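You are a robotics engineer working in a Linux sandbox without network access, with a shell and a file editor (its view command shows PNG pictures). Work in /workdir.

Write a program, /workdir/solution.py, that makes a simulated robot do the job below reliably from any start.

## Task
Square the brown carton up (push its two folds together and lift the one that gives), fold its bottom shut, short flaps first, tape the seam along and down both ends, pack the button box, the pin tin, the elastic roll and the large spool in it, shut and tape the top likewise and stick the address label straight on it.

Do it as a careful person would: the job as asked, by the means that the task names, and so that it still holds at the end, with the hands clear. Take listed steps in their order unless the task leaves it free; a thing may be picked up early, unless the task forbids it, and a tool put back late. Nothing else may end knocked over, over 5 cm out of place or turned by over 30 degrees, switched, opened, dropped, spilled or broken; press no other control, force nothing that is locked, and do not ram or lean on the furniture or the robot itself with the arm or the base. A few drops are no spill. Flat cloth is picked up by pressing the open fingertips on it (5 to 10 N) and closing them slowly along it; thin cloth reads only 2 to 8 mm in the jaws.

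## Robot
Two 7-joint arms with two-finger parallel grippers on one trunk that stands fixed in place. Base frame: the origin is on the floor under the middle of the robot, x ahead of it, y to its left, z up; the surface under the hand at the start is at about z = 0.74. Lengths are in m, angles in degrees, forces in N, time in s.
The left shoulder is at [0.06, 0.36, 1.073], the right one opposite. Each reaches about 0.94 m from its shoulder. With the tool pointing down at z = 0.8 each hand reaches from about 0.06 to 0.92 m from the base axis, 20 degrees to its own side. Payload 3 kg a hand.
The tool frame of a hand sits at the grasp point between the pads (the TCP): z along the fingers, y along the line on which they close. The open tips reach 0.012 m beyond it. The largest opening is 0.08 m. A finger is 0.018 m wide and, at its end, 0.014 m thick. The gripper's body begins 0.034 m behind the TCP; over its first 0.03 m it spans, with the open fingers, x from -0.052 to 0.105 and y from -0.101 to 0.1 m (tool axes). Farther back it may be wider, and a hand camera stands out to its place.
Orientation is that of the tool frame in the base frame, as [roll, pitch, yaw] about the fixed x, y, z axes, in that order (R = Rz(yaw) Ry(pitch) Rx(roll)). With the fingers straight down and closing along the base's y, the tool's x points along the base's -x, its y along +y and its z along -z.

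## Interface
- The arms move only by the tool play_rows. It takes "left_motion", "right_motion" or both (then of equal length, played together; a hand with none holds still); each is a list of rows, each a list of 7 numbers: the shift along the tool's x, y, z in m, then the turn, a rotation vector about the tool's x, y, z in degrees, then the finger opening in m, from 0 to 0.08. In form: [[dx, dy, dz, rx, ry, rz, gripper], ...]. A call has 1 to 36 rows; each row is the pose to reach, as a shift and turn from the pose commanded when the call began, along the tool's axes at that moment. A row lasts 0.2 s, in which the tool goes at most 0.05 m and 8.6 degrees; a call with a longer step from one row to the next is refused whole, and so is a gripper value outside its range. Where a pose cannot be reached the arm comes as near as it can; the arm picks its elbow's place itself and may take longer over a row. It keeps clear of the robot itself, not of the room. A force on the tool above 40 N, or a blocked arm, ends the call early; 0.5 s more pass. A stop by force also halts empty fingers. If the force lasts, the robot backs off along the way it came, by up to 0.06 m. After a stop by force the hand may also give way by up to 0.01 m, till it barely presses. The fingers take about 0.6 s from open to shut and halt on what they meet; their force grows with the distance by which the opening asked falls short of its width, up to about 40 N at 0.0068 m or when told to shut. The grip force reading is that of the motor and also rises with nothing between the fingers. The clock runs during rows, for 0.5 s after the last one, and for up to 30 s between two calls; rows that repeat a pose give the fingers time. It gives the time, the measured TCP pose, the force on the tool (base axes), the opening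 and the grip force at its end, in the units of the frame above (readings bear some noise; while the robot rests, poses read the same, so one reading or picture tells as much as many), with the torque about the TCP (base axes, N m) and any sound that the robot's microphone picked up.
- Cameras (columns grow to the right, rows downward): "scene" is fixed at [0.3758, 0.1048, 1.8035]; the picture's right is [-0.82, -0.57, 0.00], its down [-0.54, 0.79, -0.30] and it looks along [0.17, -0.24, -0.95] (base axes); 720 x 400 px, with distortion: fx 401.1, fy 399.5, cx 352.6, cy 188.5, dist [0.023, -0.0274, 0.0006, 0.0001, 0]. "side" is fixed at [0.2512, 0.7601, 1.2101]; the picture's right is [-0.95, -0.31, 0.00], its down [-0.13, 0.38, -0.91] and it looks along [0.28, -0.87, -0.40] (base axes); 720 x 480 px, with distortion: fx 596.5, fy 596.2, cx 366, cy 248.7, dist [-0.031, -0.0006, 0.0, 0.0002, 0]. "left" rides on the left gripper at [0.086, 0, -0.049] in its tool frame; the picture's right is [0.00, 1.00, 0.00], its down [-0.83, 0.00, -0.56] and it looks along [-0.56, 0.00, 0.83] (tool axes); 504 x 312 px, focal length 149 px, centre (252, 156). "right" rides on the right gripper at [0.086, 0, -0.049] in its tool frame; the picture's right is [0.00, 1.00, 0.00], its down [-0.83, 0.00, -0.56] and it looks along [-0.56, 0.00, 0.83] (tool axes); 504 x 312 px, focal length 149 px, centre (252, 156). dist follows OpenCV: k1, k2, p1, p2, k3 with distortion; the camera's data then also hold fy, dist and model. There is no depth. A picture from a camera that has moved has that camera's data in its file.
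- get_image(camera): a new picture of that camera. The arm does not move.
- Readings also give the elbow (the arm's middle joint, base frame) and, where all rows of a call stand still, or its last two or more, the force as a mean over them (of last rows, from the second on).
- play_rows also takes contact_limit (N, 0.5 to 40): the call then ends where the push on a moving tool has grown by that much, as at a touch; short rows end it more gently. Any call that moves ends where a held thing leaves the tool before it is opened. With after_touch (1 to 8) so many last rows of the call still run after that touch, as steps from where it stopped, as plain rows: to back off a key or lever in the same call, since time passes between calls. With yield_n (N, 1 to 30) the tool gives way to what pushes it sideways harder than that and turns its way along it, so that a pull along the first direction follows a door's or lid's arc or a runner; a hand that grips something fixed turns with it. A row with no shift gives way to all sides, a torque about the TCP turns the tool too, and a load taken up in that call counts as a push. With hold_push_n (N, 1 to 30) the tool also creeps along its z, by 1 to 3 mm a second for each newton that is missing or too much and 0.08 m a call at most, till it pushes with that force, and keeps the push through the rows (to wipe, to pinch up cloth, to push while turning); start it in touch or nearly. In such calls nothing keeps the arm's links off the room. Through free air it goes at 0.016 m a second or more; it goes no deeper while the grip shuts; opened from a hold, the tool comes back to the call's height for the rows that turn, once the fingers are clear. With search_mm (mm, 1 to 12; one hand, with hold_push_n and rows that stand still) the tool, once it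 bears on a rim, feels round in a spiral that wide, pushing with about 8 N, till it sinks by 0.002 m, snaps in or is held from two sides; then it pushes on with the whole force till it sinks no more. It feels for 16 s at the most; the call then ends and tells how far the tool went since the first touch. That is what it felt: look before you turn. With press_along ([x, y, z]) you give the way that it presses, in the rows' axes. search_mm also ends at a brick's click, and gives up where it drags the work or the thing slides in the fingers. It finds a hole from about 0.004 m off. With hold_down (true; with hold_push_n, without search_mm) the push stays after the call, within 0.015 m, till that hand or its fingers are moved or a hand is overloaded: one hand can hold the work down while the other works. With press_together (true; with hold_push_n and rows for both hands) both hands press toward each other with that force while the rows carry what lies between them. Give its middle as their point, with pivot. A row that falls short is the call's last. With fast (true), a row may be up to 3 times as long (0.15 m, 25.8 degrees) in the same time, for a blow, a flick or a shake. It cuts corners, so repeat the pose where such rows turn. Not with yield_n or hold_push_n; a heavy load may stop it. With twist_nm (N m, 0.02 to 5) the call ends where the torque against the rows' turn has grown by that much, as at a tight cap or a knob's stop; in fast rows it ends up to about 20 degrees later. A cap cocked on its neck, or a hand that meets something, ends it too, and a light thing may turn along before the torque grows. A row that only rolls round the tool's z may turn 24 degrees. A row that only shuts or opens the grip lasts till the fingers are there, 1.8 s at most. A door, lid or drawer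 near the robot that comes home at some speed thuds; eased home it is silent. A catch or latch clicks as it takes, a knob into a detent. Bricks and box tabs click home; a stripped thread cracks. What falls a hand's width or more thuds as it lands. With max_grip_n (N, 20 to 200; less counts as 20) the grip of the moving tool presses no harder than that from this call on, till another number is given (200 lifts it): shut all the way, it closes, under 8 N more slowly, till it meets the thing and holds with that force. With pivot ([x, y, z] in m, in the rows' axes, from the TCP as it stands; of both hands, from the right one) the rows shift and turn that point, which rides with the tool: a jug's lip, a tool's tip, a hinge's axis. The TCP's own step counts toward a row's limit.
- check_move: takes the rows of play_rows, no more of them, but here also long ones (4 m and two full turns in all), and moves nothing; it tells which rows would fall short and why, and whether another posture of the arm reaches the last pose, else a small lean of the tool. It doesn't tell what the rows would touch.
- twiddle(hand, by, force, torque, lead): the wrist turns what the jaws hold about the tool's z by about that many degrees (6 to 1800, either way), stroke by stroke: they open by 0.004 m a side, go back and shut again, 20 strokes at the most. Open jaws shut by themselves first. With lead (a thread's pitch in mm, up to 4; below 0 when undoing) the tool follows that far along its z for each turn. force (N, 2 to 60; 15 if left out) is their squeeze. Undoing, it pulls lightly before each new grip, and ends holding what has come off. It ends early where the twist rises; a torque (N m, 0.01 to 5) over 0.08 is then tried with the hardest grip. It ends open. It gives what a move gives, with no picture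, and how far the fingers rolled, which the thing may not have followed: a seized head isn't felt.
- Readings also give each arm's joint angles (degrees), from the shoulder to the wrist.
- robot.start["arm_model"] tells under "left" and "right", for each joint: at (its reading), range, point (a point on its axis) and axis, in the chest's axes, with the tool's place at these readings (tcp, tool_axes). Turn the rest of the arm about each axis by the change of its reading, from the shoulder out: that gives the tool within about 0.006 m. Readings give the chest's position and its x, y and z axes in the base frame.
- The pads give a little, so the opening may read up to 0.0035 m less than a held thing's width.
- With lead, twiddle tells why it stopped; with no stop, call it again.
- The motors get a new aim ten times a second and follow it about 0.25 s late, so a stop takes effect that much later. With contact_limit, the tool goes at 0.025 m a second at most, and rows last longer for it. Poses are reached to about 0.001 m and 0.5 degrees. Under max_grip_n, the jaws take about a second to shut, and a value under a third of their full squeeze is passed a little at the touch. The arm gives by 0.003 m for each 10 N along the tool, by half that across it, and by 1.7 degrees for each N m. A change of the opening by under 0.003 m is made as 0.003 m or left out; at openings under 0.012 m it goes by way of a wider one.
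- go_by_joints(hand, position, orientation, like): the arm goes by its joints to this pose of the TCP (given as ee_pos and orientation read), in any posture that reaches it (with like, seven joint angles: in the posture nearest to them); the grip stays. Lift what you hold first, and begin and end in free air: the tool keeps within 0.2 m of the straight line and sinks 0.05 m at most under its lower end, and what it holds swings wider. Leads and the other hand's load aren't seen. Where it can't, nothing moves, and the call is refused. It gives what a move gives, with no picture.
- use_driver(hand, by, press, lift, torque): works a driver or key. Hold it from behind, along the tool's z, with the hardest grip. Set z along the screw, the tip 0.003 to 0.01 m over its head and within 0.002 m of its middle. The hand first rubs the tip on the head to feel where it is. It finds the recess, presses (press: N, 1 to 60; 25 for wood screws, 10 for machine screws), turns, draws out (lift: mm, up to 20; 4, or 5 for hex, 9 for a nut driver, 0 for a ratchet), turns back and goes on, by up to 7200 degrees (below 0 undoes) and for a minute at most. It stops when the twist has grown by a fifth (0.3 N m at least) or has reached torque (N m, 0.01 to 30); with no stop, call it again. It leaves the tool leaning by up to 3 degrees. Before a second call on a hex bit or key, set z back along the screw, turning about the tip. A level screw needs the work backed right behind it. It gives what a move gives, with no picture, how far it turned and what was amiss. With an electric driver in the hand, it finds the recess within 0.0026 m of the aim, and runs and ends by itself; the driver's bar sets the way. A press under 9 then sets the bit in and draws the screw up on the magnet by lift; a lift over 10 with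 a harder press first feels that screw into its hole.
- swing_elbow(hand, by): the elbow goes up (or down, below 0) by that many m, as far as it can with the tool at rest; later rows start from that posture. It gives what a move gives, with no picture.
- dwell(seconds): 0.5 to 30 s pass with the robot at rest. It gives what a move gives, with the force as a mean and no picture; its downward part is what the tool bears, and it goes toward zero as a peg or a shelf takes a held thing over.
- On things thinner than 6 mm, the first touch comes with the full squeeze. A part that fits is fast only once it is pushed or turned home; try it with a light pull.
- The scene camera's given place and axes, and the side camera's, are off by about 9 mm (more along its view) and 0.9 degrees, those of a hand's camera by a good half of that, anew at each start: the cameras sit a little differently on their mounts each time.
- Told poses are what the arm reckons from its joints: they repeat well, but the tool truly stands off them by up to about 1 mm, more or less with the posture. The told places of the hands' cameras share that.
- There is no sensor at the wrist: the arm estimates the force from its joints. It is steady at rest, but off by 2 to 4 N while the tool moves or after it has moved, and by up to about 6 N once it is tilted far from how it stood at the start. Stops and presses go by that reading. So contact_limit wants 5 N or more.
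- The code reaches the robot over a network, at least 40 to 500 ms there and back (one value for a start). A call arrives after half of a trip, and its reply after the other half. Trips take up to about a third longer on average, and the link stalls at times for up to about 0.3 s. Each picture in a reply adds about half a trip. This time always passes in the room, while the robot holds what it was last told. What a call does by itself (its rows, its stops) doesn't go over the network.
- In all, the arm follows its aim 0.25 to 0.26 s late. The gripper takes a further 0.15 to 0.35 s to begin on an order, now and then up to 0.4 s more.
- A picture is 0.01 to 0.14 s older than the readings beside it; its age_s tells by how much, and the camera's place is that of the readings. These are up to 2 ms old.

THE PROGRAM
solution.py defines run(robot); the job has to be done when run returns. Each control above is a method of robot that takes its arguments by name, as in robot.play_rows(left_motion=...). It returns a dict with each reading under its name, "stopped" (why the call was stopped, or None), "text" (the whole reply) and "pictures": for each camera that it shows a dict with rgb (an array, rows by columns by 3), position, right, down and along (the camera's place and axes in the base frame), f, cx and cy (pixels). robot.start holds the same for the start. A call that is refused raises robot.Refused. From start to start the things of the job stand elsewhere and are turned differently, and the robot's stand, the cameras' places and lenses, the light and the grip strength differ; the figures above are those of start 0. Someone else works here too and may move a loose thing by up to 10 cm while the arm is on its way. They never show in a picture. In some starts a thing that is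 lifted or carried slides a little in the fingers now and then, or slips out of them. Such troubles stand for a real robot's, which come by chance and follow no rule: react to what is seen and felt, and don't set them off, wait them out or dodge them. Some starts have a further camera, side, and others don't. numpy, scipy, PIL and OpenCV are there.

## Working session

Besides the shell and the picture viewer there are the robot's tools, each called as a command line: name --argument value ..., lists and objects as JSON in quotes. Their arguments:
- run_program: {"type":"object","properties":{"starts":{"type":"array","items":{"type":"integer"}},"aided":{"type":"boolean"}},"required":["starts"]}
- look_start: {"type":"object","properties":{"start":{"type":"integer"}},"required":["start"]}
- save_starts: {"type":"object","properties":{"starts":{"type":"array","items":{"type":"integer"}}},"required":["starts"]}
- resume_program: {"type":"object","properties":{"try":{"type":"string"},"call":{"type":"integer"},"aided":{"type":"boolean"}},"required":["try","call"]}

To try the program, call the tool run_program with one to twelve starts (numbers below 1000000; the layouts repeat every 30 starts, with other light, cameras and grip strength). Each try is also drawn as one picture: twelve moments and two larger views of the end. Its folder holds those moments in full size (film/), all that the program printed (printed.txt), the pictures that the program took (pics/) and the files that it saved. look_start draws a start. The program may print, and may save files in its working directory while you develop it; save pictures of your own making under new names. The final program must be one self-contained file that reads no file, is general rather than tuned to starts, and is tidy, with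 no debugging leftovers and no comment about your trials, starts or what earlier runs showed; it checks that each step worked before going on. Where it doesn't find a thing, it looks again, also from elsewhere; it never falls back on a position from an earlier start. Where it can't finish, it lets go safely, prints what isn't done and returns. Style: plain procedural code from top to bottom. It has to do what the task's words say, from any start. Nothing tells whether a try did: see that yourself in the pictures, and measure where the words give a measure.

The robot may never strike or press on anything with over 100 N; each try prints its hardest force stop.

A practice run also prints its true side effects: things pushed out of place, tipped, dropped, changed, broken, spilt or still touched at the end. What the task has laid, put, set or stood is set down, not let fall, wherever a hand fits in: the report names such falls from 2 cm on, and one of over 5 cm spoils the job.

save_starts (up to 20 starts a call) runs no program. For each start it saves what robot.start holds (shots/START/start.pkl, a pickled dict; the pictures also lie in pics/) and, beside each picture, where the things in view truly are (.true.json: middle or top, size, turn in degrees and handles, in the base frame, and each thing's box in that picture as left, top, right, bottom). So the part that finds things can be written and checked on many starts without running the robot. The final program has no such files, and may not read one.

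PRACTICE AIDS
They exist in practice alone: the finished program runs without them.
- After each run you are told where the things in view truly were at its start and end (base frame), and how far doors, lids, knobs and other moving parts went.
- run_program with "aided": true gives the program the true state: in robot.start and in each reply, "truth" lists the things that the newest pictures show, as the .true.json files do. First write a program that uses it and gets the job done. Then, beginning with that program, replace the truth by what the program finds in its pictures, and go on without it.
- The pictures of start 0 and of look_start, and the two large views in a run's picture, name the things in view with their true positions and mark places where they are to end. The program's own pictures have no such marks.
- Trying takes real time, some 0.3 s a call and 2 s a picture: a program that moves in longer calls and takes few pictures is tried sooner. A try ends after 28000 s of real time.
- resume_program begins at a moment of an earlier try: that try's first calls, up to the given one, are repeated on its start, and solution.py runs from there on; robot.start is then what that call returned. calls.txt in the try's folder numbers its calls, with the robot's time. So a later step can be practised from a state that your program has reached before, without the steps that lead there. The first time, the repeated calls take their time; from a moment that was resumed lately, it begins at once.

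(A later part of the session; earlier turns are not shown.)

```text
truly, at the end (base frame, m): brown carton middle [0.59, -0.168, 0.792], turned 2.0 degrees; button box middle [0.656, -0.224, 0.759], turned 4.0 degrees; brown carton inside top [0.592, -0.24, 0.748], turned 2.0 degrees; pin tin middle [0.534, -0.232, 0.757], turned -178.0 degrees; elastic roll middle [0.598, -0.267, 0.755], turned -91.0 degrees; large spool middle [0.59, -0.217, 0.771], turned -45.0 degrees; address label middle [0.591, -0.242, 0.845], turned -87.0 degrees; red tape gun middle [0.574, -0.634, 0.769], turned -5.0 degrees; notions board middle [0.49, 0.0, 0.744], turned -90.0 degrees; grey cardigan middle [0.695, 0.209, 0.768], its own corners (two of the hem, then the upper outer ends) [[0.703, 0.283, 0.743], [0.765, 0.13, 0.743], [0.694, 0.154, 0.745], [0.638, 0.211, 0.742]], the middle of its top edge [0.753, 0.236, 0.742], 16% lying open; label feeder middle [0.723, 0.007, 0.777], turned -118.0 degrees; brown carton front top flap middle [0.591, -0.204, 0.843], turned to 90.3 degrees (shut 90.0, open 0.0); brown carton back top flap middle [0.596, -0.276, 0.843], turned to 90.2 degrees (shut 90.0, open 0.0); brown carton back wall middle [0.597, -0.312, 0.792], turned to 91.3 degrees (shut 90.0, open 0.0); brown carton left top flap middle [0.527, -0.241, 0.839], turned to 90.0 degrees (shut 90.0, open 0.0); orange shorts middle [0.675, -0.845, 0.782], its own corners (two of the hem, then the upper outer ends) [[0.627, -0.817, 0.741], [0.661, -0.901, 0.741], [0.713, -0.869, 0.744], [0.712, -0.82, 0.741]], the middle of its top edge [0.749, -0.825, 0.742], 19% lying open
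truly, parts that move: brown carton back wall turns from 90 (shut) to 0 (open) degrees: 178 at the start, 45.6 to 178 on the way, 91.3 at the end; brown carton right wall turns from 90 (shut) to 0 (open) degrees: 2 at the start, 2 to 134.4 on the way, 88.7 at the end; brown carton back top flap turns from 90 (shut) to 0 (open) degrees: 0 at the start, -155.1 to 90.3 on the way, 90.2 at the end; brown carton right top flap turns from 90 (shut) to 0 (open) degrees: -0 at the start, -0 to 146.7 on the way, 90 at the end; brown carton back bottom flap turns from 90 (shut) to 0 (open) degrees: 0 at the start, -1 to 90.3 on the way, 90 at the end; brown carton right bottom flap turns from 90 (shut) to 0 (open) degrees: -0 at the start, -0 to 148.5 on the way, 89.7 at the end; brown carton front bottom flap turns from 90 (shut) to 0 (open) degrees: 0 at the start, 0 to 90.3 on the way, 90 at the end; brown carton left bottom flap turns from 90 (shut) to 0 (open) degrees: 0 at the start, 0 to 152.8 on the way, 89.7 at the end

start 143: the program ran to its end; ended at 1084 s after 472 calls; force stops 0; side effects: button box was let fall 4 cm into its place; pin tin was let fall 4 cm into its place; elastic roll was let fall 3 cm into its place; picture: runs/108_start143/film.png
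truly, at the start (base frame, m): brown carton middle [0.53, -0.2, 0.742], turned -90.0 degrees; button box middle [0.446, 0.102, 0.76], turned -87.0 degrees; brown carton inside top [0.485, -0.2, 0.813], turned -90.0 degrees; pin tin middle [0.446, -0.002, 0.758], turned -95.0 degrees; elastic roll middle [0.534, 0.102, 0.76], turned -90.0 degrees; large spool middle [0.534, -0.002, 0.776], turned -90.0 degrees; address label middle [0.669, 0.02, 0.815], turned -90.0 degrees; brown carton back wall middle [0.53, -0.34, 0.751], turned to 178.0 degrees (shut 90.0, open 0.0); grey cardigan middle [0.695, 0.259, 0.768], its own corners (two of the hem, then the upper outer ends) [[0.703, 0.333, 0.743], [0.765, 0.18, 0.743], [0.694, 0.205, 0.745], [0.638, 0.261, 0.742]], the middle of its top edge [0.753, 0.287, 0.742], 16% lying open; brown carton back bottom flap middle [0.444, -0.34, 0.751], turned to 0.0 degrees (shut 90.0, open 0.0); brown carton back top flap middle [0.616, -0.34, 0.751], turned to 0.0 degrees (shut 90.0, open 0.0); label feeder middle [0.695, 0.02, 0.777], turned -90.0 degrees; brown carton front bottom flap middle [0.444, -0.2, 0.742], turned to 0.0 degrees (shut 90.0, open 0.0); notions board middle [0.49, 0.05, 0.744], turned -90.0 degrees; brown carton left wall middle [0.53, -0.17, 0.748], turned to 2.0 degrees (shut 90.0, open 0.0); brown carton left bottom flap middle [0.448, -0.17, 0.748], turned to 0.0 degrees (shut 90.0, open 0.0)
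truly, at the end (base frame, m): brown carton middle [0.545, -0.125, 0.792], turned 13.0 degrees; button box middle [0.615, -0.169, 0.759], turned 14.0 degrees; brown carton inside top [0.561, -0.195, 0.748], turned 13.0 degrees; pin tin middle [0.501, -0.197, 0.757], turned -166.0 degrees; elastic roll middle [0.566, -0.219, 0.755], turned -84.0 degrees; large spool middle [0.555, -0.173, 0.771], turned -74.0 degrees; address label middle [0.564, -0.196, 0.845], turned -77.0 degrees; red tape gun middle [0.561, -0.57, 0.769], turned 10.0 degrees; notions board middle [0.49, 0.05, 0.744], turned -90.0 degrees; label feeder middle [0.695, 0.02, 0.777], turned -90.0 degrees; grey cardigan middle [0.695, 0.259, 0.768], its own corners (two of the hem, then the upper outer ends) [[0.703, 0.333, 0.743], [0.765, 0.18, 0.743], [0.694, 0.205, 0.745], [0.638, 0.261, 0.742]], the middle of its top edge [0.753, 0.287, 0.742], 16% lying open; brown carton front top flap middle [0.553, -0.16, 0.843], turned to 90.3 degrees (shut 90.0, open 0.0); brown carton back top flap middle [0.572, -0.23, 0.843], turned to 90.2 degrees (shut 90.0, open 0.0); brown carton back wall middle [0.58, -0.265, 0.792], turned to 91.4 degrees (shut 90.0, open 0.0); brown carton left top flap middle [0.498, -0.209, 0.839], turned to 90.0 degrees (shut 90.0, open 0.0); brown carton right top flap middle [0.627, -0.181, 0.839], turned to 90.0 degrees (shut 90.0, open 0.0)
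truly, parts that move: brown carton back wall turns from 90 (shut) to 0 (open) degrees: 178 at the start, 45.5 to 178 on the way, 91.4 at the end; brown carton back bottom flap turns from 90 (shut) to 0 (open) degrees: 0 at the start, 0 to 90.4 on the way, 90 at the end; brown carton back top flap turns from 90 (shut) to 0 (open) degrees: 0 at the start, -149.2 to 90.4 on the way, 90.2 at the end; brown carton front bottom flap turns from 90 (shut) to 0 (open) degrees: 0 at the start, 0 to 90.3 on the way, 90 at the end; brown carton left wall turns from 90 (shut) to 0 (open) degrees: 2 at the start, 2 to 134.5 on the way, 88.6 at the end; brown carton left bottom flap turns from 90 (shut) to 0 (open) degrees: 0 at the start, 0 to 149.7 on the way, 89.7 at the end; brown carton front top flap turns from 90 (shut) to 0 (open) degrees: 0 at the start, -155 to 90.4 on the way, 90.3 at the end; brown carton left top flap turns from 90 (shut) to 0 (open) degrees: 0 at the start, 0 to 147.7 on the way, 90 at the end

start 144: the program ran to its end; ended at 1100 s after 518 calls; force stops 1, the hardest at 51 N; side effects: button box was let fall 4 cm into its place; pin tin was let fall 4 cm into its place; elastic roll was let fall 4 cm into its place; picture: runs/108_start144/film.png
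truly, at the start (base frame, m): brown carton middle [0.631, -0.192, 0.742], turned -68.0 degrees; button box middle [0.677, 0.172, 0.76], turned 166.0 degrees; brown carton inside top [0.59, -0.209, 0.813], turned -68.0 degrees; pin tin middle [0.578, 0.202, 0.758], turned 158.0 degrees; elastic roll middle [0.652, 0.088, 0.76], turned 163.0 degrees; large spool middle [0.552, 0.118, 0.776], turned 163.0 degrees; address label middle [0.798, 0.079, 0.815], turned -101.0 degrees; brown carton back bottom flap middle [0.604, -0.354, 0.751], turned to 0.0 degrees (shut 90.0, open 0.0); brown carton front bottom flap middle [0.551, -0.224, 0.742], turned to 0.0 degrees (shut 90.0, open 0.0); brown carton left bottom flap middle [0.544, -0.195, 0.748], turned to 0.0 degrees (shut 90.0, open 0.0); brown carton back wall middle [0.684, -0.322, 0.751], turned to 178.0 degrees (shut 90.0, open 0.0); brown carton left wall middle [0.62, -0.164, 0.748], turned to 2.0 degrees (shut 90.0, open 0.0); notions board middle [0.615, 0.145, 0.744], turned 163.0 degrees; brown carton left top flap middle [0.696, -0.133, 0.748], turned to 0.0 degrees (shut 90.0, open 0.0); brown carton back top flap middle [0.764, -0.289, 0.751], turned to 0.0 degrees (shut 90.0, open 0.0); brown carton front top flap middle [0.711, -0.16, 0.742], turned to 0.0 degrees (shut 90.0, open 0.0)
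truly, at the end (base frame, m): brown carton middle [0.639, -0.148, 0.792], turned -4.0 degrees; button box middle [0.695, -0.21, 0.759], turned 178.0 degrees; brown carton inside top [0.634, -0.219, 0.748], turned -4.0 degrees; pin tin middle [0.571, -0.204, 0.757], turned 175.0 degrees; elastic roll middle [0.632, -0.243, 0.756], turned 112.0 degrees; large spool middle [0.634, -0.193, 0.771], turned 162.0 degrees; address label middle [0.639, -0.219, 0.845], turned -93.0 degrees; notions board middle [0.615, 0.145, 0.744], turned 163.0 degrees; red tape gun middle [0.713, -0.62, 0.769], turned 9.0 degrees; brown carton front top flap middle [0.636, -0.183, 0.843], turned to 90.3 degrees (shut 90.0, open 0.0); brown carton back top flap middle [0.636, -0.256, 0.843], turned to 90.2 degrees (shut 90.0, open 0.0); brown carton back wall middle [0.633, -0.291, 0.792], turned to 91.7 degrees (shut 90.0, open 0.0); label feeder middle [0.824, 0.074, 0.777], turned -101.0 degrees; brown carton left top flap middle [0.57, -0.214, 0.839], turned to 89.9 degrees (shut 90.0, open 0.0); brown carton right top flap middle [0.702, -0.225, 0.839], turned to 89.9 degrees (shut 90.0, open 0.0); brown carton left wall middle [0.534, -0.213, 0.792], turned to 88.3 degrees (shut 90.0, open 0.0)
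truly, parts that move: brown carton back bottom flap turns from 90 (shut) to 0 (open) degrees: 0 at the start, -0.3 to 90.4 on the way, 90 at the end; brown carton front bottom flap turns from 90 (shut) to 0 (open) degrees: 0 at the start, 0 to 90.4 on the way, 90 at the end; brown carton left bottom flap turns from 90 (shut) to 0 (open) degrees: 0 at the start, 0 to 154.8 on the way, 89.7 at the end; brown carton back wall turns from 90 (shut) to 0 (open) degrees: 178 at the start, 45.4 to 178 on the way, 91.7 at the end; brown carton left wall turns from 90 (shut) to 0 (open) degrees: 2 at the start, 2 to 134.6 on the way, 88.3 at the end; brown carton left top flap turns from 90 (shut) to 0 (open) degrees: 0 at the start, 0 to 149.1 on the way, 89.9 at the end; brown carton back top flap turns from 90 (shut) to 0 (open) degrees: 0 at the start, -153.1 to 90.4 on the way, 90.2 at the end; brown carton front top flap turns from 90 (shut) to 0 (open) degrees: 0 at the start, -150.2 to 90.4 on the way, 90.3 at the end

start 145: the program ran to its end; ended at 386 s after 168 calls; force stops 0; side effects: none; picture: runs/108_start145/film.png
truly, at the start (base frame, m): brown carton middle [0.628, -0.257, 0.742], turned -66.0 degrees; button box middle [0.596, 0.052, 0.76], turned -87.0 degrees; brown carton inside top [0.588, -0.275, 0.813], turned -66.0 degrees; pin tin middle [0.596, -0.052, 0.758], turned -95.0 degrees; elastic roll middle [0.684, 0.052, 0.76], turned -90.0 degrees; large spool middle [0.684, -0.052, 0.776], turned -90.0 degrees; address label middle [0.832, -0.007, 0.815], turned -86.0 degrees; brown carton left bottom flap middle [0.541, -0.263, 0.748], turned to 0.0 degrees (shut 90.0, open 0.0); notions board middle [0.64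, 0.0, 0.744], turned -90.0 degrees; brown carton front bottom flap middle [0.55, -0.292, 0.742], turned to 0.0 degrees (shut 90.0, open 0.0); brown carton left wall middle [0.616, -0.229, 0.748], turned to 2.0 degrees (shut 90.0, open 0.0); brown carton back bottom flap middle [0.607, -0.42, 0.751], turned to 0.0 degrees (shut 90.0, open 0.0); brown carton left top flap middle [0.691, -0.195, 0.748], turned to 0.0 degrees (shut 90.0, open 0.0); brown carton back wall middle [0.686, -0.384, 0.751], turned to 178.0 degrees (shut 90.0, open 0.0); brown carton front top flap middle [0.707, -0.221, 0.742], turned to 0.0 degrees (shut 90.0, open 0.0); grey cardigan middle [0.845, 0.209, 0.768], its own corners (two of the hem, then the upper outer ends) [[0.853, 0.283, 0.743], [0.915, 0.13, 0.743], [0.844, 0.154, 0.745], [0.788, 0.211, 0.742]], the middle of its top edge [0.903, 0.236, 0.742], 16% lying open
truly, at the end (base frame, m): brown carton middle [0.535, -0.127, 0.861], turned 174.0 degrees; button box middle [0.596, 0.052, 0.76], turned -87.0 degrees; brown carton inside top [0.527, -0.198, 0.906], turned 174.0 degrees; pin tin middle [0.596, -0.052, 0.758], turned -95.0 degrees; elastic roll middle [0.684, 0.052, 0.76], turned -90.0 degrees; large spool middle [0.683, -0.05, 0.776], turned -90.0 degrees; address label middle [0.832, -0.007, 0.815], turned -86.0 degrees; brown carton front bottom flap middle [0.532, -0.155, 0.934], turned to 53.2 degrees (shut 90.0, open 0.0); brown carton left bottom flap middle [0.59, -0.203, 0.909], turned to 89.1 degrees (shut 90.0, open 0.0); red tape gun middle [0.677, -0.668, 0.769], turned 11.0 degrees; brown carton back bottom flap middle [0.516, -0.24, 0.933], turned to 53.2 degrees (shut 90.0, open 0.0); brown carton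 left wall middle [0.625, -0.208, 0.861], turned to 87.2 degrees (shut 90.0, open 0.0); brown carton right bottom flap middle [0.458, -0.192, 0.909], turned to 89.0 degrees (shut 90.0, open 0.0); brown carton back wall middle [0.513, -0.269, 0.861], turned to 92.8 degrees (shut 90.0, open 0.0); brown carton right wall middle [0.423, -0.187, 0.861], turned to 87.2 degrees (shut 90.0, open 0.0); brown carton front top flap middle [0.535, -0.127, 0.775], turned to 0.2 degrees (shut 90.0, open 0.0)
truly, parts that move: brown carton left bottom flap turns from 90 (shut) to 0 (open) degrees: 0 at the start, 0 to 149.4 on the way, 89.1 at the end; brown carton front bottom flap turns from 90 (shut) to 0 (open) degrees: 0 at the start, 0 to 90.3 on the way, 53.2 at the end; brown carton left wall turns from 90 (shut) to 0 (open) degrees: 2 at the start, 2 to 134.1 on the way, 87.2 at the end; brown carton back bottom flap turns from 90 (shut) to 0 (open) degrees: 0 at the start, -0.4 to 90.4 on the way, 53.2 at the end; brown carton left top flap turns from 90 (shut) to 0 (open) degrees: 0 at the start, 0 to 0 on the way, 0 at the end; brown carton back wall turns from 90 (shut) to 0 (open) degrees: 178 at the start, 45.9 to 178 on the way, 92.8 at the end; brown carton front top flap turns from 90 (shut) to 0 (open) degrees: 0 at the start, -1.4 to 1.3 on the way, 0.2 at the end; brown carton back top flap turns from 90 (shut) to 0 (open) degrees: 0 at the start, -0.3 to 3 on the way, 1.1 at the end
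Stopped: a pose is out of reach. Not done: taping its bottom, turning it upright, packing, standing its flaps up, folding its top shut, taping its top, labelling.

start 146: the program ran to its end; ended at 939 s after 474 calls; force stops 0; side effects: button box was let fall 2 cm into its place; pin tin was let fall 4 cm into its place; elastic roll was let fall 3 cm into its place; picture: runs/108_start146/film.png
truly, at the start (base frame, m): brown carton middle [0.552, -0.135, 0.742], turned -70.0 degrees; button box middle [0.494, 0.066, 0.76], turned 5.0 degrees; brown carton inside top [0.51, -0.15, 0.813], turned -70.0 degrees; pin tin middle [0.598, 0.07, 0.758], turned -3.0 degrees; elastic roll middle [0.491, 0.154, 0.76], turned 2.0 degrees; large spool middle [0.595, 0.158, 0.776], turned 2.0 degrees; address label middle [0.736, 0.146, 0.815], turned -93.0 degrees; brown carton back wall middle [0.6, -0.266, 0.751], turned to 178.0 degrees (shut 90.0, open 0.0); brown carton back top flap middle [0.681, -0.236, 0.751], turned to 0.0 degrees (shut 90.0, open 0.0); brown carton back bottom flap middle [0.519, -0.296, 0.751], turned to 0.0 degrees (shut 90.0, open 0.0); notions board middle [0.545, 0.112, 0.744], turned 2.0 degrees; brown carton left wall middle [0.541, -0.106, 0.748], turned to 2.0 degrees (shut 90.0, open 0.0); brown carton front top flap middle [0.633, -0.105, 0.742], turned to 0.0 degrees (shut 90.0, open 0.0); brown carton front bottom flap middle [0.471, -0.164, 0.742], turned to 0.0 degrees (shut 90.0, open 0.0); red tape gun middle [0.573, -0.488, 0.769], turned 10.0 degrees; brown carton left top flap middle [0.619, -0.078, 0.748], turned to 0.0 degrees (shut 90.0, open 0.0)
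truly, at the end (base frame, m): brown carton middle [0.581, -0.125, 0.792], turned 2.0 degrees; button box middle [0.645, -0.178, 0.759], turned 2.0 degrees; brown carton inside top [0.584, -0.197, 0.748], turned 2.0 degrees; pin tin middle [0.526, -0.184, 0.757], turned -178.0 degrees; elastic roll middle [0.583, -0.22, 0.756], turned 0.0 degrees; large spool middle [0.585, -0.172, 0.771], turned 2.0 degrees; address label middle [0.597, -0.199, 0.845], turned -87.0 degrees; red tape gun middle [0.573, -0.494, 0.769], turned 9.0 degrees; notions board middle [0.545, 0.112, 0.744], turned 2.0 degrees; label feeder middle [0.762, 0.145, 0.777], turned -93.0 degrees; orange shorts middle [0.725, -0.694, 0.782], its own corners (two of the hem, then the upper outer ends) [[0.677, -0.667, 0.741], [0.712, -0.751, 0.741], [0.763, -0.719, 0.744], [0.762, -0.669, 0.741]], the middle of its top edge [0.799, -0.675, 0.742], 19% lying open; brown carton back top flap middle [0.588, -0.233, 0.843], turned to 90.2 degrees (shut 90.0, open 0.0); brown carton front top flap middle [0.583, -0.161, 0.843], turned to 90.3 degrees (shut 90.0, open 0.0); brown carton back wall middle [0.59, -0.268, 0.792], turned to 91.5 degrees (shut 90.0, open 0.0); brown carton left top flap middle [0.519, -0.198, 0.839], turned to 89.9 degrees (shut 90.0, open 0.0); grey cardigan middle [0.745, 0.359, 0.768], its own corners (two of the hem, then the upper outer ends) [[0.753, 0.433, 0.743], [0.815, 0.28, 0.743], [0.744, 0.305, 0.745], [0.688, 0.361, 0.742]], the middle of its top edge [0.802, 0.387, 0.742], 16% lying open
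truly, parts that move: brown carton back wall turns from 90 (shut) to 0 (open) degrees: 178 at the start, 45.1 to 178 on the way, 91.5 at the end; brown carton back top flap turns from 90 (shut) to 0 (open) degrees: 0 at the start, -150.7 to 90.4 on the way, 90.2 at the end; brown carton back bottom flap turns from 90 (shut) to 0 (open) degrees: 0 at the start, 0 to 90.3 on the way, 90 at the end; brown carton left wall turns from 90 (shut) to 0 (open) degrees: 2 at the start, 2 to 134.9 on the way, 88.5 at the end; brown carton front top flap turns from 90 (shut) to 0 (open) degrees: 0 at the start, -154.1 to 90.3 on the way, 90.3 at the end; brown carton front bottom flap turns from 90 (shut) to 0 (open) degrees: 0 at the start, 0 to 90.3 on the way, 90 at the end; brown carton left top flap turns from 90 (shut) to 0 (open) degrees: 0 at the start, 0 to 147.7 on the way, 89.9 at the end; brown carton left bottom flap turns from 90 (shut) to 0 (open) degrees: 0 at the start, 0 to 148.5 on the way, 89.7 at the end

start 147: the program ran to its end; ended at 1203 s after 513 calls; force stops 0; side effects: button box was let fall 4 cm into its place; pin tin was let fall 4 cm into its place; elastic roll was let fall 3 cm into its place; picture: runs/108_start147/film.png
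truly, at the start (base frame, m): brown carton middle [0.641, -0.184, 0.742], turned -110.0 degrees; button box middle [0.496, 0.102, 0.76], turned -87.0 degrees; brown carton inside top [0.599, -0.169, 0.813], turned -110.0 degrees; pin tin middle [0.496, -0.002, 0.758], turned -95.0 degrees; elastic roll middle [0.584, 0.102, 0.76], turned -90.0 degrees; large spool middle [0.584, -0.002, 0.776], turned -90.0 degrees; address label middle [0.743, 0.065, 0.815], turned -100.0 degrees; brown carton back bottom flap middle [0.512, -0.286, 0.751], turned to 0.0 degrees (shut 90.0, open 0.0); brown carton front bottom flap middle [0.56, -0.155, 0.742], turned to 0.0 degrees (shut 90.0, open 0.0); brown carton right bottom flap middle [0.506, -0.316, 0.744], turned to -0.0 degrees (shut 90.0, open 0.0); brown carton left bottom flap middle [0.573, -0.128, 0.748], turned to 0.0 degrees (shut 90.0, open 0.0); brown carton back wall middle [0.594, -0.316, 0.751], turned to 178.0 degrees (shut 90.0, open 0.0); brown carton left wall middle [0.651, -0.156, 0.748], turned to 2.0 degrees (shut 90.0, open 0.0); label feeder middle [0.769, 0.061, 0.777], turned -100.0 degrees; grey cardigan middle [0.745, 0.259, 0.768], its own corners (two of the hem, then the upper outer ends) [[0.753, 0.333, 0.743], [0.815, 0.18, 0.743], [0.744, 0.205, 0.745], [0.688, 0.261, 0.742]], the middle of its top edge [0.803, 0.287, 0.742], 16% lying open; notions board middle [0.54, 0.05, 0.744], turned -90.0 degrees
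truly, at the end (base frame, m): brown carton middle [0.575, -0.133, 0.792], turned 2.0 degrees; button box middle [0.636, -0.188, 0.759], turned 9.0 degrees; brown carton inside top [0.578, -0.205, 0.748], turned 2.0 degrees; pin tin middle [0.521, -0.194, 0.757], turned -178.0 degrees; elastic roll middle [0.577, -0.232, 0.755], turned -87.0 degrees; large spool middle [0.571, -0.163, 0.771], turned -121.0 degrees; address label middle [0.587, -0.203, 0.845], turned -87.0 degrees; red tape gun middle [0.63, -0.555, 0.769], turned 11.0 degrees; notions board middle [0.54, 0.05, 0.744], turned -90.0 degrees; brown carton front top flap middle [0.576, -0.169, 0.843], turned to 90.3 degrees (shut 90.0, open 0.0); brown carton back top flap middle [0.581, -0.241, 0.843], turned to 90.2 degrees (shut 90.0, open 0.0); label feeder middle [0.769, 0.06, 0.777], turned -100.0 degrees; grey cardigan middle [0.745, 0.259, 0.768], its own corners (two of the hem, then the upper outer ends) [[0.753, 0.333, 0.743], [0.815, 0.18, 0.743], [0.744, 0.205, 0.745], [0.688, 0.261, 0.742]], the middle of its top edge [0.803, 0.287, 0.742], 16% lying open; brown carton back wall middle [0.583, -0.277, 0.792], turned to 90.8 degrees (shut 90.0, open 0.0); brown carton left top flap middle [0.513, -0.207, 0.839], turned to 90.0 degrees (shut 90.0, open 0.0); brown carton right top flap middle [0.645, -0.202, 0.839], turned to 90.0 degrees (shut 90.0, open 0.0)
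truly, parts that move: brown carton back bottom flap turns from 90 (shut) to 0 (open) degrees: 0 at the start, -0.6 to 90.4 on the way, 90 at the end; brown carton front bottom flap turns from 90 (shut) to 0 (open) degrees: 0 at the start, 0 to 90.4 on the way, 90 at the end; brown carton right bottom flap turns from 90 (shut) to 0 (open) degrees: -0 at the start, -0 to 147.8 on the way, 89.7 at the end; brown carton left bottom flap turns from 90 (shut) to 0 (open) degrees: 0 at the start, 0 to 146.1 on the way, 89.7 at the end; brown carton back wall turns from 90 (shut) to 0 (open) degrees: 178 at the start, 45 to 178 on the way, 90.8 at the end; brown carton left wall turns from 90 (shut) to 0 (open) degrees: 2 at the start, 2 to 135 on the way, 89.2 at the end; brown carton back top flap turns from 90 (shut) to 0 (open) degrees: 0 at the start, -152.6 to 90.3 on the way, 90.2 at the end; brown carton front top flap turns from 90 (shut) to 0 (open) degrees: 0 at the start, -153.1 to 90.3 on the way, 90.3 at the end

start 148: the program ran to its end; ended at 961 s after 462 calls; force stops 0; side effects: button box was let fall 3 cm into its place; pin tin was let fall 4 cm into its place; elastic roll was let fall 3 cm into its place; picture: runs/108_start148/film.png
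truly, at the start (base frame, m): brown carton middle [0.474, -0.131, 0.742], turned -70.0 degrees; button box middle [0.396, 0.202, 0.76], turned -87.0 degrees; brown carton inside top [0.432, -0.146, 0.813], turned -70.0 degrees; pin tin middle [0.396, 0.098, 0.758], turned -95.0 degrees; elastic roll middle [0.484, 0.202, 0.76], turned -90.0 degrees; large spool middle [0.484, 0.098, 0.776], turned -90.0 degrees; address label middle [0.609, 0.158, 0.815], turned -123.0 degrees; brown carton back top flap middle [0.603, -0.233, 0.751], turned to 0.0 degrees (shut 90.0, open 0.0); brown carton back wall middle [0.522, -0.263, 0.751], turned to 178.0 degrees (shut 90.0, open 0.0); brown carton front top flap middle [0.555, -0.102, 0.742], turned to 0.0 degrees (shut 90.0, open 0.0); brown carton left top flap middle [0.541, -0.075, 0.748], turned to 0.0 degrees (shut 90.0, open 0.0); brown carton left wall middle [0.464, -0.103, 0.748], turned to 2.0 degrees (shut 90.0, open 0.0); brown carton back bottom flap middle [0.441, -0.292, 0.751], turned to 0.0 degrees (shut 90.0, open 0.0); grey cardigan middle [0.645, 0.359, 0.768], its own corners (two of the hem, then the upper outer ends) [[0.653, 0.433, 0.743], [0.715, 0.28, 0.743], [0.644, 0.304, 0.745], [0.588, 0.361, 0.742]], the middle of its top edge [0.703, 0.386, 0.742], 16% lying open; label feeder middle [0.63, 0.144, 0.777], turned -123.0 degrees; notions board middle [0.44, 0.15, 0.744], turned -90.0 degrees
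truly, at the end (base frame, m): brown carton middle [0.512, -0.139, 0.792], turned 18.0 degrees; button box middle [0.587, -0.18, 0.759], turned 18.0 degrees; brown carton inside top [0.534, -0.208, 0.748], turned 18.0 degrees; pin tin middle [0.474, -0.211, 0.757], turned -161.0 degrees; elastic roll middle [0.54, -0.233, 0.755], turned -73.0 degrees; large spool middle [0.527, -0.186, 0.771], turned -72.0 degrees; address label middle [0.536, -0.206, 0.845], turned -72.0 degrees; red tape gun middle [0.498, -0.438, 0.769], turned -7.0 degrees; label feeder middle [0.63, 0.144, 0.777], turned -123.0 degrees; notions board middle [0.44, 0.15, 0.744], turned -90.0 degrees; orange shorts middle [0.625, -0.695, 0.782], its own corners (two of the hem, then the upper outer ends) [[0.577, -0.667, 0.741], [0.611, -0.751, 0.741], [0.663, -0.719, 0.744], [0.662, -0.67, 0.741]], the middle of its top edge [0.699, -0.675, 0.742], 19% lying open; brown carton front top flap middle [0.523, -0.173, 0.843], turned to 90.3 degrees (shut 90.0, open 0.0); brown carton back top flap middle [0.547, -0.242, 0.843], turned to 90.2 degrees (shut 90.0, open 0.0); brown carton back wall middle [0.558, -0.276, 0.792], turned to 90.6 degrees (shut 90.0, open 0.0); brown carton left top flap middle [0.472, -0.227, 0.839], turned to 89.9 degrees (shut 90.0, open 0.0); grey cardigan middle [0.645, 0.359, 0.768], its own corners (two of the hem, then the upper outer ends) [[0.653, 0.433, 0.743], [0.715, 0.28, 0.743], [0.644, 0.304, 0.745], [0.588, 0.361, 0.742]], the middle of its top edge [0.703, 0.386, 0.742], 16% lying open
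truly, parts that move: brown carton back top flap turns from 90 (shut) to 0 (open) degrees: 0 at the start, -154.8 to 90.3 on the way, 90.2 at the end; brown carton back wall turns from 90 (shut) to 0 (open) degrees: 178 at the start, 46.2 to 178 on the way, 90.6 at the end; brown carton front top flap turns from 90 (shut) to 0 (open) degrees: 0 at the start, -149.7 to 90.3 on the way, 90.3 at the end; brown carton left top flap turns from 90 (shut) to 0 (open) degrees: 0 at the start, 0 to 146.1 on the way, 89.9 at the end; brown carton left wall turns from 90 (shut) to 0 (open) degrees: 2 at the start, 2 to 133.8 on the way, 89.4 at the end; brown carton back bottom flap turns from 90 (shut) to 0 (open) degrees: 0 at the start, 0 to 90.4 on the way, 90 at the end; brown carton front bottom flap turns from 90 (shut) to 0 (open) degrees: 0 at the start, 0 to 90.4 on the way, 90 at the end; brown carton left bottom flap turns from 90 (shut) to 0 (open) degrees: 0 at the start, 0 to 148.7 on the way, 89.7 at the end

start 149: the program ran to its end; ended at 986 s after 474 calls; force stops 0; side effects: button box was let fall 3 cm into its place; pin tin was let fall 4 cm into its place; elastic roll was let fall 3 cm into its place; picture: runs/108_start149/film.png
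truly, at the start (base frame, m): brown carton middle [0.617, -0.158, 0.742], turned -83.0 degrees; button box middle [0.502, 0.186, 0.76], turned -82.0 degrees; brown carton inside top [0.573, -0.163, 0.813], turned -83.0 degrees; pin tin middle [0.512, 0.082, 0.758], turned -90.0 degrees; elastic roll middle [0.59, 0.193, 0.76], turned -85.0 degrees; large spool middle [0.599, 0.09, 0.776], turned -85.0 degrees; address label middle [0.778, 0.068, 0.815], turned -85.0 degrees; notions board middle [0.551, 0.138, 0.744], turned -85.0 degrees; grey cardigan middle [0.795, 0.259, 0.768], its own corners (two of the hem, then the upper outer ends) [[0.803, 0.333, 0.743], [0.865, 0.18, 0.743], [0.794, 0.205, 0.745], [0.738, 0.261, 0.742]], the middle of its top edge [0.853, 0.287, 0.742], 16% lying open; brown carton back bottom flap middle [0.549, -0.307, 0.751], turned to 0.0 degrees (shut 90.0, open 0.0); label feeder middle [0.804, 0.07, 0.777], turned -85.0 degrees; brown carton right bottom flap middle [0.556, -0.337, 0.744], turned to -0.0 degrees (shut 90.0, open 0.0); brown carton back wall middle [0.634, -0.297, 0.751], turned to 178.0 degrees (shut 90.0, open 0.0); brown carton front bottom flap middle [0.532, -0.168, 0.742], turned to 0.0 degrees (shut 90.0, open 0.0); brown carton left bottom flap middle [0.532, -0.138, 0.748], turned to 0.0 degrees (shut 90.0, open 0.0); brown carton right wall middle [0.638, -0.327, 0.744], turned to 2.0 degrees (shut 90.0, open 0.0)
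truly, at the end (base frame, m): brown carton middle [0.616, -0.13, 0.792], turned -4.0 degrees; button box middle [0.672, -0.196, 0.759], turned -4.0 degrees; brown carton inside top [0.612, -0.201, 0.748], turned -4.0 degrees; pin tin middle [0.557, -0.188, 0.757], turned 176.0 degrees; elastic roll middle [0.607, -0.228, 0.755], turned -93.0 degrees; large spool middle [0.614, -0.176, 0.771], turned -88.0 degrees; address label middle [0.613, -0.201, 0.845], turned -93.0 degrees; red tape gun middle [0.645, -0.532, 0.769], turned 15.0 degrees; notions board middle [0.551, 0.138, 0.744], turned -85.0 degrees; brown carton back top flap middle [0.611, -0.238, 0.843], turned to 90.2 degrees (shut 90.0, open 0.0); brown carton front top flap middle [0.614, -0.165, 0.843], turned to 90.3 degrees (shut 90.0, open 0.0); brown carton back wall middle [0.608, -0.273, 0.792], turned to 90.4 degrees (shut 90.0, open 0.0); label feeder middle [0.804, 0.07, 0.777], turned -85.0 degrees; grey cardigan middle [0.795, 0.259, 0.768], its own corners (two of the hem, then the upper outer ends) [[0.803, 0.333, 0.743], [0.865, 0.18, 0.743], [0.794, 0.205, 0.745], [0.738, 0.261, 0.742]], the middle of its top edge [0.853, 0.287, 0.742], 16% lying open; brown carton left top flap middle [0.546, -0.197, 0.839], turned to 89.9 degrees (shut 90.0, open 0.0); brown carton right top flap middle [0.678, -0.206, 0.839], turned to 90.0 degrees (shut 90.0, open 0.0)
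truly, parts that move: brown carton back bottom flap turns from 90 (shut) to 0 (open) degrees: 0 at the start, -0.9 to 90.4 on the way, 90 at the end; brown carton right bottom flap turns from 90 (shut) to 0 (open) degrees: -0 at the start, -0 to 151.4 on the way, 89.7 at the end; brown carton back wall turns from 90 (shut) to 0 (open) degrees: 178 at the start, 45.4 to 178 on the way, 90.4 at the end; brown carton front bottom flap turns from 90 (shut) to 0 (open) degrees: 0 at the start, 0 to 90.4 on the way, 90 at the end; brown carton left bottom flap turns from 90 (shut) to 0 (open) degrees: 0 at the start, 0 to 162.2 on the way, 89.7 at the end; brown carton right wall turns from 90 (shut) to 0 (open) degrees: 2 at the start, 2 to 134.6 on the way, 89.6 at the end; brown carton back top flap turns from 90 (shut) to 0 (open) degrees: 0 at the start, -151.2 to 90.3 on the way, 90.2 at the end; brown carton right top flap turns from 90 (shut) to 0 (open) degrees: -0 at the start, -0.1 to 145.6 on the way, 90 at the end

start 150: the program ran to its end; ended at 964 s after 471 calls; force stops 0; side effects: button box was let fall 4 cm into its place; pin tin was let fall 4 cm into its place; elastic roll was let fall 2 cm into its place; picture: runs/108_start150/film.png
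truly, at the start (base frame, m): brown carton middle [0.58, -0.15, 0.742], turned -90.0 degrees; button box middle [0.453, 0.183, 0.76], turned -11.0 degrees; brown carton inside top [0.535, -0.15, 0.813], turned -90.0 degrees; pin tin middle [0.554, 0.158, 0.758], turned -19.0 degrees; elastic roll middle [0.474, 0.268, 0.76], turned -14.0 degrees; large spool middle [0.575, 0.244, 0.776], turned -14.0 degrees; address label middle [0.719, 0.07, 0.815], turned -90.0 degrees; notions board middle [0.514, 0.213, 0.744], turned -14.0 degrees; grey cardigan middle [0.745, 0.309, 0.768], its own corners (two of the hem, then the upper outer ends) [[0.753, 0.383, 0.743], [0.815, 0.23, 0.743], [0.744, 0.255, 0.745], [0.688, 0.311, 0.742]], the middle of its top edge [0.802, 0.337, 0.742], 16% lying open; brown carton back wall middle [0.58, -0.29, 0.751], turned to 178.0 degrees (shut 90.0, open 0.0); brown carton back top flap middle [0.666, -0.29, 0.751], turned to 0.0 degrees (shut 90.0, open 0.0); brown carton back bottom flap middle [0.494, -0.29, 0.751], turned to 0.0 degrees (shut 90.0, open 0.0); brown carton right bottom flap middle [0.498, -0.32, 0.744], turned to -0.0 degrees (shut 90.0, open 0.0); brown carton front top flap middle [0.666, -0.15, 0.742], turned to 0.0 degrees (shut 90.0, open 0.0); label feeder middle [0.745, 0.07, 0.777], turned -90.0 degrees; brown carton left wall middle [0.58, -0.12, 0.748], turned to 2.0 degrees (shut 90.0, open 0.0)
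truly, at the end (base frame, m): brown carton middle [0.583, -0.132, 0.792], turned 3.0 degrees; button box middle [0.648, -0.191, 0.759], turned 2.0 degrees; brown carton inside top [0.586, -0.204, 0.748], turned 3.0 degrees; pin tin middle [0.53, -0.193, 0.757], turned -179.0 degrees; elastic roll middle [0.585, -0.23, 0.756], turned -10.0 degrees; large spool middle [0.585, -0.177, 0.771], turned -12.0 degrees; address label middle [0.586, -0.206, 0.845], turned -88.0 degrees; red tape gun middle [0.611, -0.521, 0.769], turned 11.0 degrees; notions board middle [0.514, 0.213, 0.744], turned -14.0 degrees; label feeder middle [0.744, 0.07, 0.777], turned -90.0 degrees; brown carton front top flap middle [0.585, -0.168, 0.843], turned to 90.3 degrees (shut 90.0, open 0.0); brown carton back top flap middle [0.589, -0.24, 0.843], turned to 90.2 degrees (shut 90.0, open 0.0); brown carton back wall middle [0.59, -0.276, 0.792], turned to 90.4 degrees (shut 90.0, open 0.0); orange shorts middle [0.725, -0.744, 0.782], its own corners (two of the hem, then the upper outer ends) [[0.677, -0.717, 0.741], [0.712, -0.801, 0.741], [0.763, -0.769, 0.744], [0.762, -0.719, 0.741]], the middle of its top edge [0.799, -0.725, 0.742], 19% lying open; grey cardigan middle [0.745, 0.309, 0.768], its own corners (two of the hem, then the upper outer ends) [[0.753, 0.383, 0.743], [0.815, 0.23, 0.743], [0.744, 0.255, 0.745], [0.688, 0.311, 0.742]], the middle of its top edge [0.802, 0.337, 0.742], 16% lying open; brown carton left top flap middle [0.521, -0.207, 0.839], turned to 89.9 degrees (shut 90.0, open 0.0)
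truly, parts that move: brown carton back wall turns from 90 (shut) to 0 (open) degrees: 178 at the start, 45 to 178 on the way, 90.4 at the end; brown carton back top flap turns from 90 (shut) to 0 (open) degrees: 0 at the start, -154 to 90.3 on the way, 90.2 at the end; brown carton back bottom flap turns from 90 (shut) to 0 (open) degrees: 0 at the start, -0.8 to 90.4 on the way, 90 at the end; brown carton right bottom flap turns from 90 (shut) to 0 (open) degrees: -0 at the start, -0 to 146.8 on the way, 89.7 at the end; brown carton front top flap turns from 90 (shut) to 0 (open) degrees: 0 at the start, -150 to 90.3 on the way, 90.3 at the end; brown carton left wall turns from 90 (shut) to 0 (open) degrees: 2 at the start, 2 to 135 on the way, 89.6 at the end; brown carton front bottom flap turns from 90 (shut) to 0 (open) degrees: 0 at the start, -0.1 to 90.4 on the way, 90 at the end; brown carton left bottom flap turns from 90 (shut) to 0 (open) degrees: 0 at the start, 0 to 151 on the way, 89.7 at the end

start 151: the program ran to its end; ended at 1043 s after 528 calls; force stops 0; side effects: button box was let fall 3 cm into its place; pin tin was let fall 4 cm into its place; elastic roll was let fall 3 cm into its place; picture: runs/108_start151/film.png
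truly, at the start (base frame, m): brown carton middle [0.622, -0.143, 0.742], turned -96.0 degrees; button box middle [0.599, 0.195, 0.76], turned -104.0 degrees; brown carton inside top [0.577, -0.138, 0.813], turned -96.0 degrees; pin tin middle [0.569, 0.095, 0.758], turned -112.0 degrees; elastic roll middle [0.683, 0.169, 0.76], turned -107.0 degrees; large spool middle [0.653, 0.07, 0.776], turned -107.0 degrees; address label middle [0.841, 0.005, 0.815], turned -64.0 degrees; brown carton back bottom flap middle [0.522, -0.273, 0.751], turned to 0.0 degrees (shut 90.0, open 0.0); brown carton front bottom flap middle [0.536, -0.134, 0.742], turned to 0.0 degrees (shut 90.0, open 0.0); brown carton left bottom flap middle [0.543, -0.104, 0.748], turned to 0.0 degrees (shut 90.0, open 0.0); brown carton right bottom flap middle [0.523, -0.304, 0.744], turned to -0.0 degrees (shut 90.0, open 0.0); brown carton back wall middle [0.608, -0.282, 0.751], turned to 178.0 degrees (shut 90.0, open 0.0); brown carton left wall middle [0.625, -0.113, 0.748], turned to 2.0 degrees (shut 90.0, open 0.0); notions board middle [0.626, 0.132, 0.744], turned -107.0 degrees; grey cardigan middle [0.845, 0.259, 0.768], its own corners (two of the hem, then the upper outer ends) [[0.853, 0.333, 0.743], [0.915, 0.18, 0.743], [0.844, 0.205, 0.745], [0.788, 0.261, 0.742]], the middle of its top edge [0.903, 0.287, 0.742], 16% lying open; brown carton back top flap middle [0.694, -0.291, 0.751], turned to 0.0 degrees (shut 90.0, open 0.0)
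truly, at the end (base frame, m): brown carton middle [0.641, -0.124, 0.792], turned -9.0 degrees; button box middle [0.69, -0.197, 0.759], turned -7.0 degrees; brown carton inside top [0.63, -0.195, 0.748], turned -9.0 degrees; pin tin middle [0.575, -0.175, 0.757], turned 172.0 degrees; elastic roll middle [0.624, -0.223, 0.755], turned -121.0 degrees; large spool middle [0.632, -0.17, 0.771], turned -119.0 degrees; address label middle [0.638, -0.198, 0.845], turned -99.0 degrees; notions board middle [0.626, 0.132, 0.744], turned -107.0 degrees; red tape gun middle [0.725, -0.611, 0.769], turned 11.0 degrees; brown carton front top flap middle [0.636, -0.159, 0.843], turned to 90.3 degrees (shut 90.0, open 0.0); brown carton back top flap middle [0.626, -0.231, 0.843], turned to 90.2 degrees (shut 90.0, open 0.0); brown carton back wall middle [0.62, -0.266, 0.792], turned to 90.8 degrees (shut 90.0, open 0.0); brown carton left top flap middle [0.565, -0.184, 0.839], turned to 90.0 degrees (shut 90.0, open 0.0); brown carton right top flap middle [0.696, -0.206, 0.839], turned to 90.0 degrees (shut 90.0, open 0.0); brown carton left wall middle [0.53, -0.179, 0.792], turned to 89.2 degrees (shut 90.0, open 0.0); grey cardigan middle [0.845, 0.259, 0.768], its own corners (two of the hem, then the upper outer ends) [[0.853, 0.333, 0.743], [0.915, 0.18, 0.743], [0.844, 0.205, 0.745], [0.788, 0.261, 0.742]], the middle of its top edge [0.903, 0.287, 0.742], 16% lying open
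truly, parts that move: brown carton back bottom flap turns from 90 (shut) to 0 (open) degrees: 0 at the start, -0.7 to 90.4 on the way, 90 at the end; brown carton front bottom flap turns from 90 (shut) to 0 (open) degrees: 0 at the start, 0 to 90.4 on the way, 90 at the end; brown carton left bottom flap turns from 90 (shut) to 0 (open) degrees: 0 at the start, 0 to 150.6 on the way, 89.7 at the end; brown carton right bottom flap turns from 90 (shut) to 0 (open) degrees: -0 at the start, -0 to 148.4 on the way, 89.7 at the end; brown carton back wall turns from 90 (shut) to 0 (open) degrees: 178 at the start, 45.2 to 178 on the way, 90.8 at the end; brown carton left wall turns from 90 (shut) to 0 (open) degrees: 2 at the start, 2 to 134.8 on the way, 89.2 at the end; brown carton back top flap turns from 90 (shut) to 0 (open) degrees: 0 at the start, -151.1 to 90.4 on the way, 90.2 at the end; brown carton front top flap turns from 90 (shut) to 0 (open) degrees: 0 at the start, -151.3 to 90.3 on the way, 90.3 at the end
```

```bash
cd /workdir; cp solution.py old/solution_108.py; ls runs/108_start145 runs/108_start145/film; tail -45 runs/108_start145/calls.txt | cut -c1-260
```

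```text
runs/108_start145:
calls.txt
film
film.png
pics
printed.txt
solution.py

runs/108_start145/film:
00_0s.png
01_23s.png
02_48s.png
03_68s.png
04_93s.png
05_114s.png
06_146s.png
07_177s.png
08_226s.png
09_269s.png
10_338s.png
11_386s.png
124 302.0 s play_rows
125 302.4 s get_image
126 304.1 s play_rows
127 306.2 s play_rows
128 308.1 s play_rows
129 309.5 s play_rows
130 310.8 s play_rows
131 312.1 s play_rows
132 313.5 s play_rows
133 314.8 s play_rows
134 316.1 s play_rows
135 317.4 s play_rows
136 318.8 s play_rows
137 320.1 s play_rows
138 321.4 s play_rows
139 322.8 s play_rows
140 324.2 s play_rows
141 325.5 s play_rows
142 326.8 s play_rows
143 329.1 s play_rows
144 331.7 s play_rows
145 338.4 s play_rows
146 340.9 s play_rows
147 342.2 s play_rows
148 343.5 s play_rows
149 344.9 s play_rows
150 346.2 s play_rows
151 347.6 s play_rows
152 349.0 s play_rows
153 350.4 s play_rows
154 351.7 s play_rows
155 353.1 s play_rows
156 354.4 s play_rows
157 358.6 s play_rows
158 361.6 s play_rows
159 362.9 s play_rows
160 364.6 s play_rows
161 366.5 s play_rows
162 367.6 s play_rows
163 368.8 s play_rows
164 374.2 s play_rows
165 377.4 s play_rows
166 380.4 s play_rows
167 383.6 s play_rows
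168 385.6 s play_rows
```

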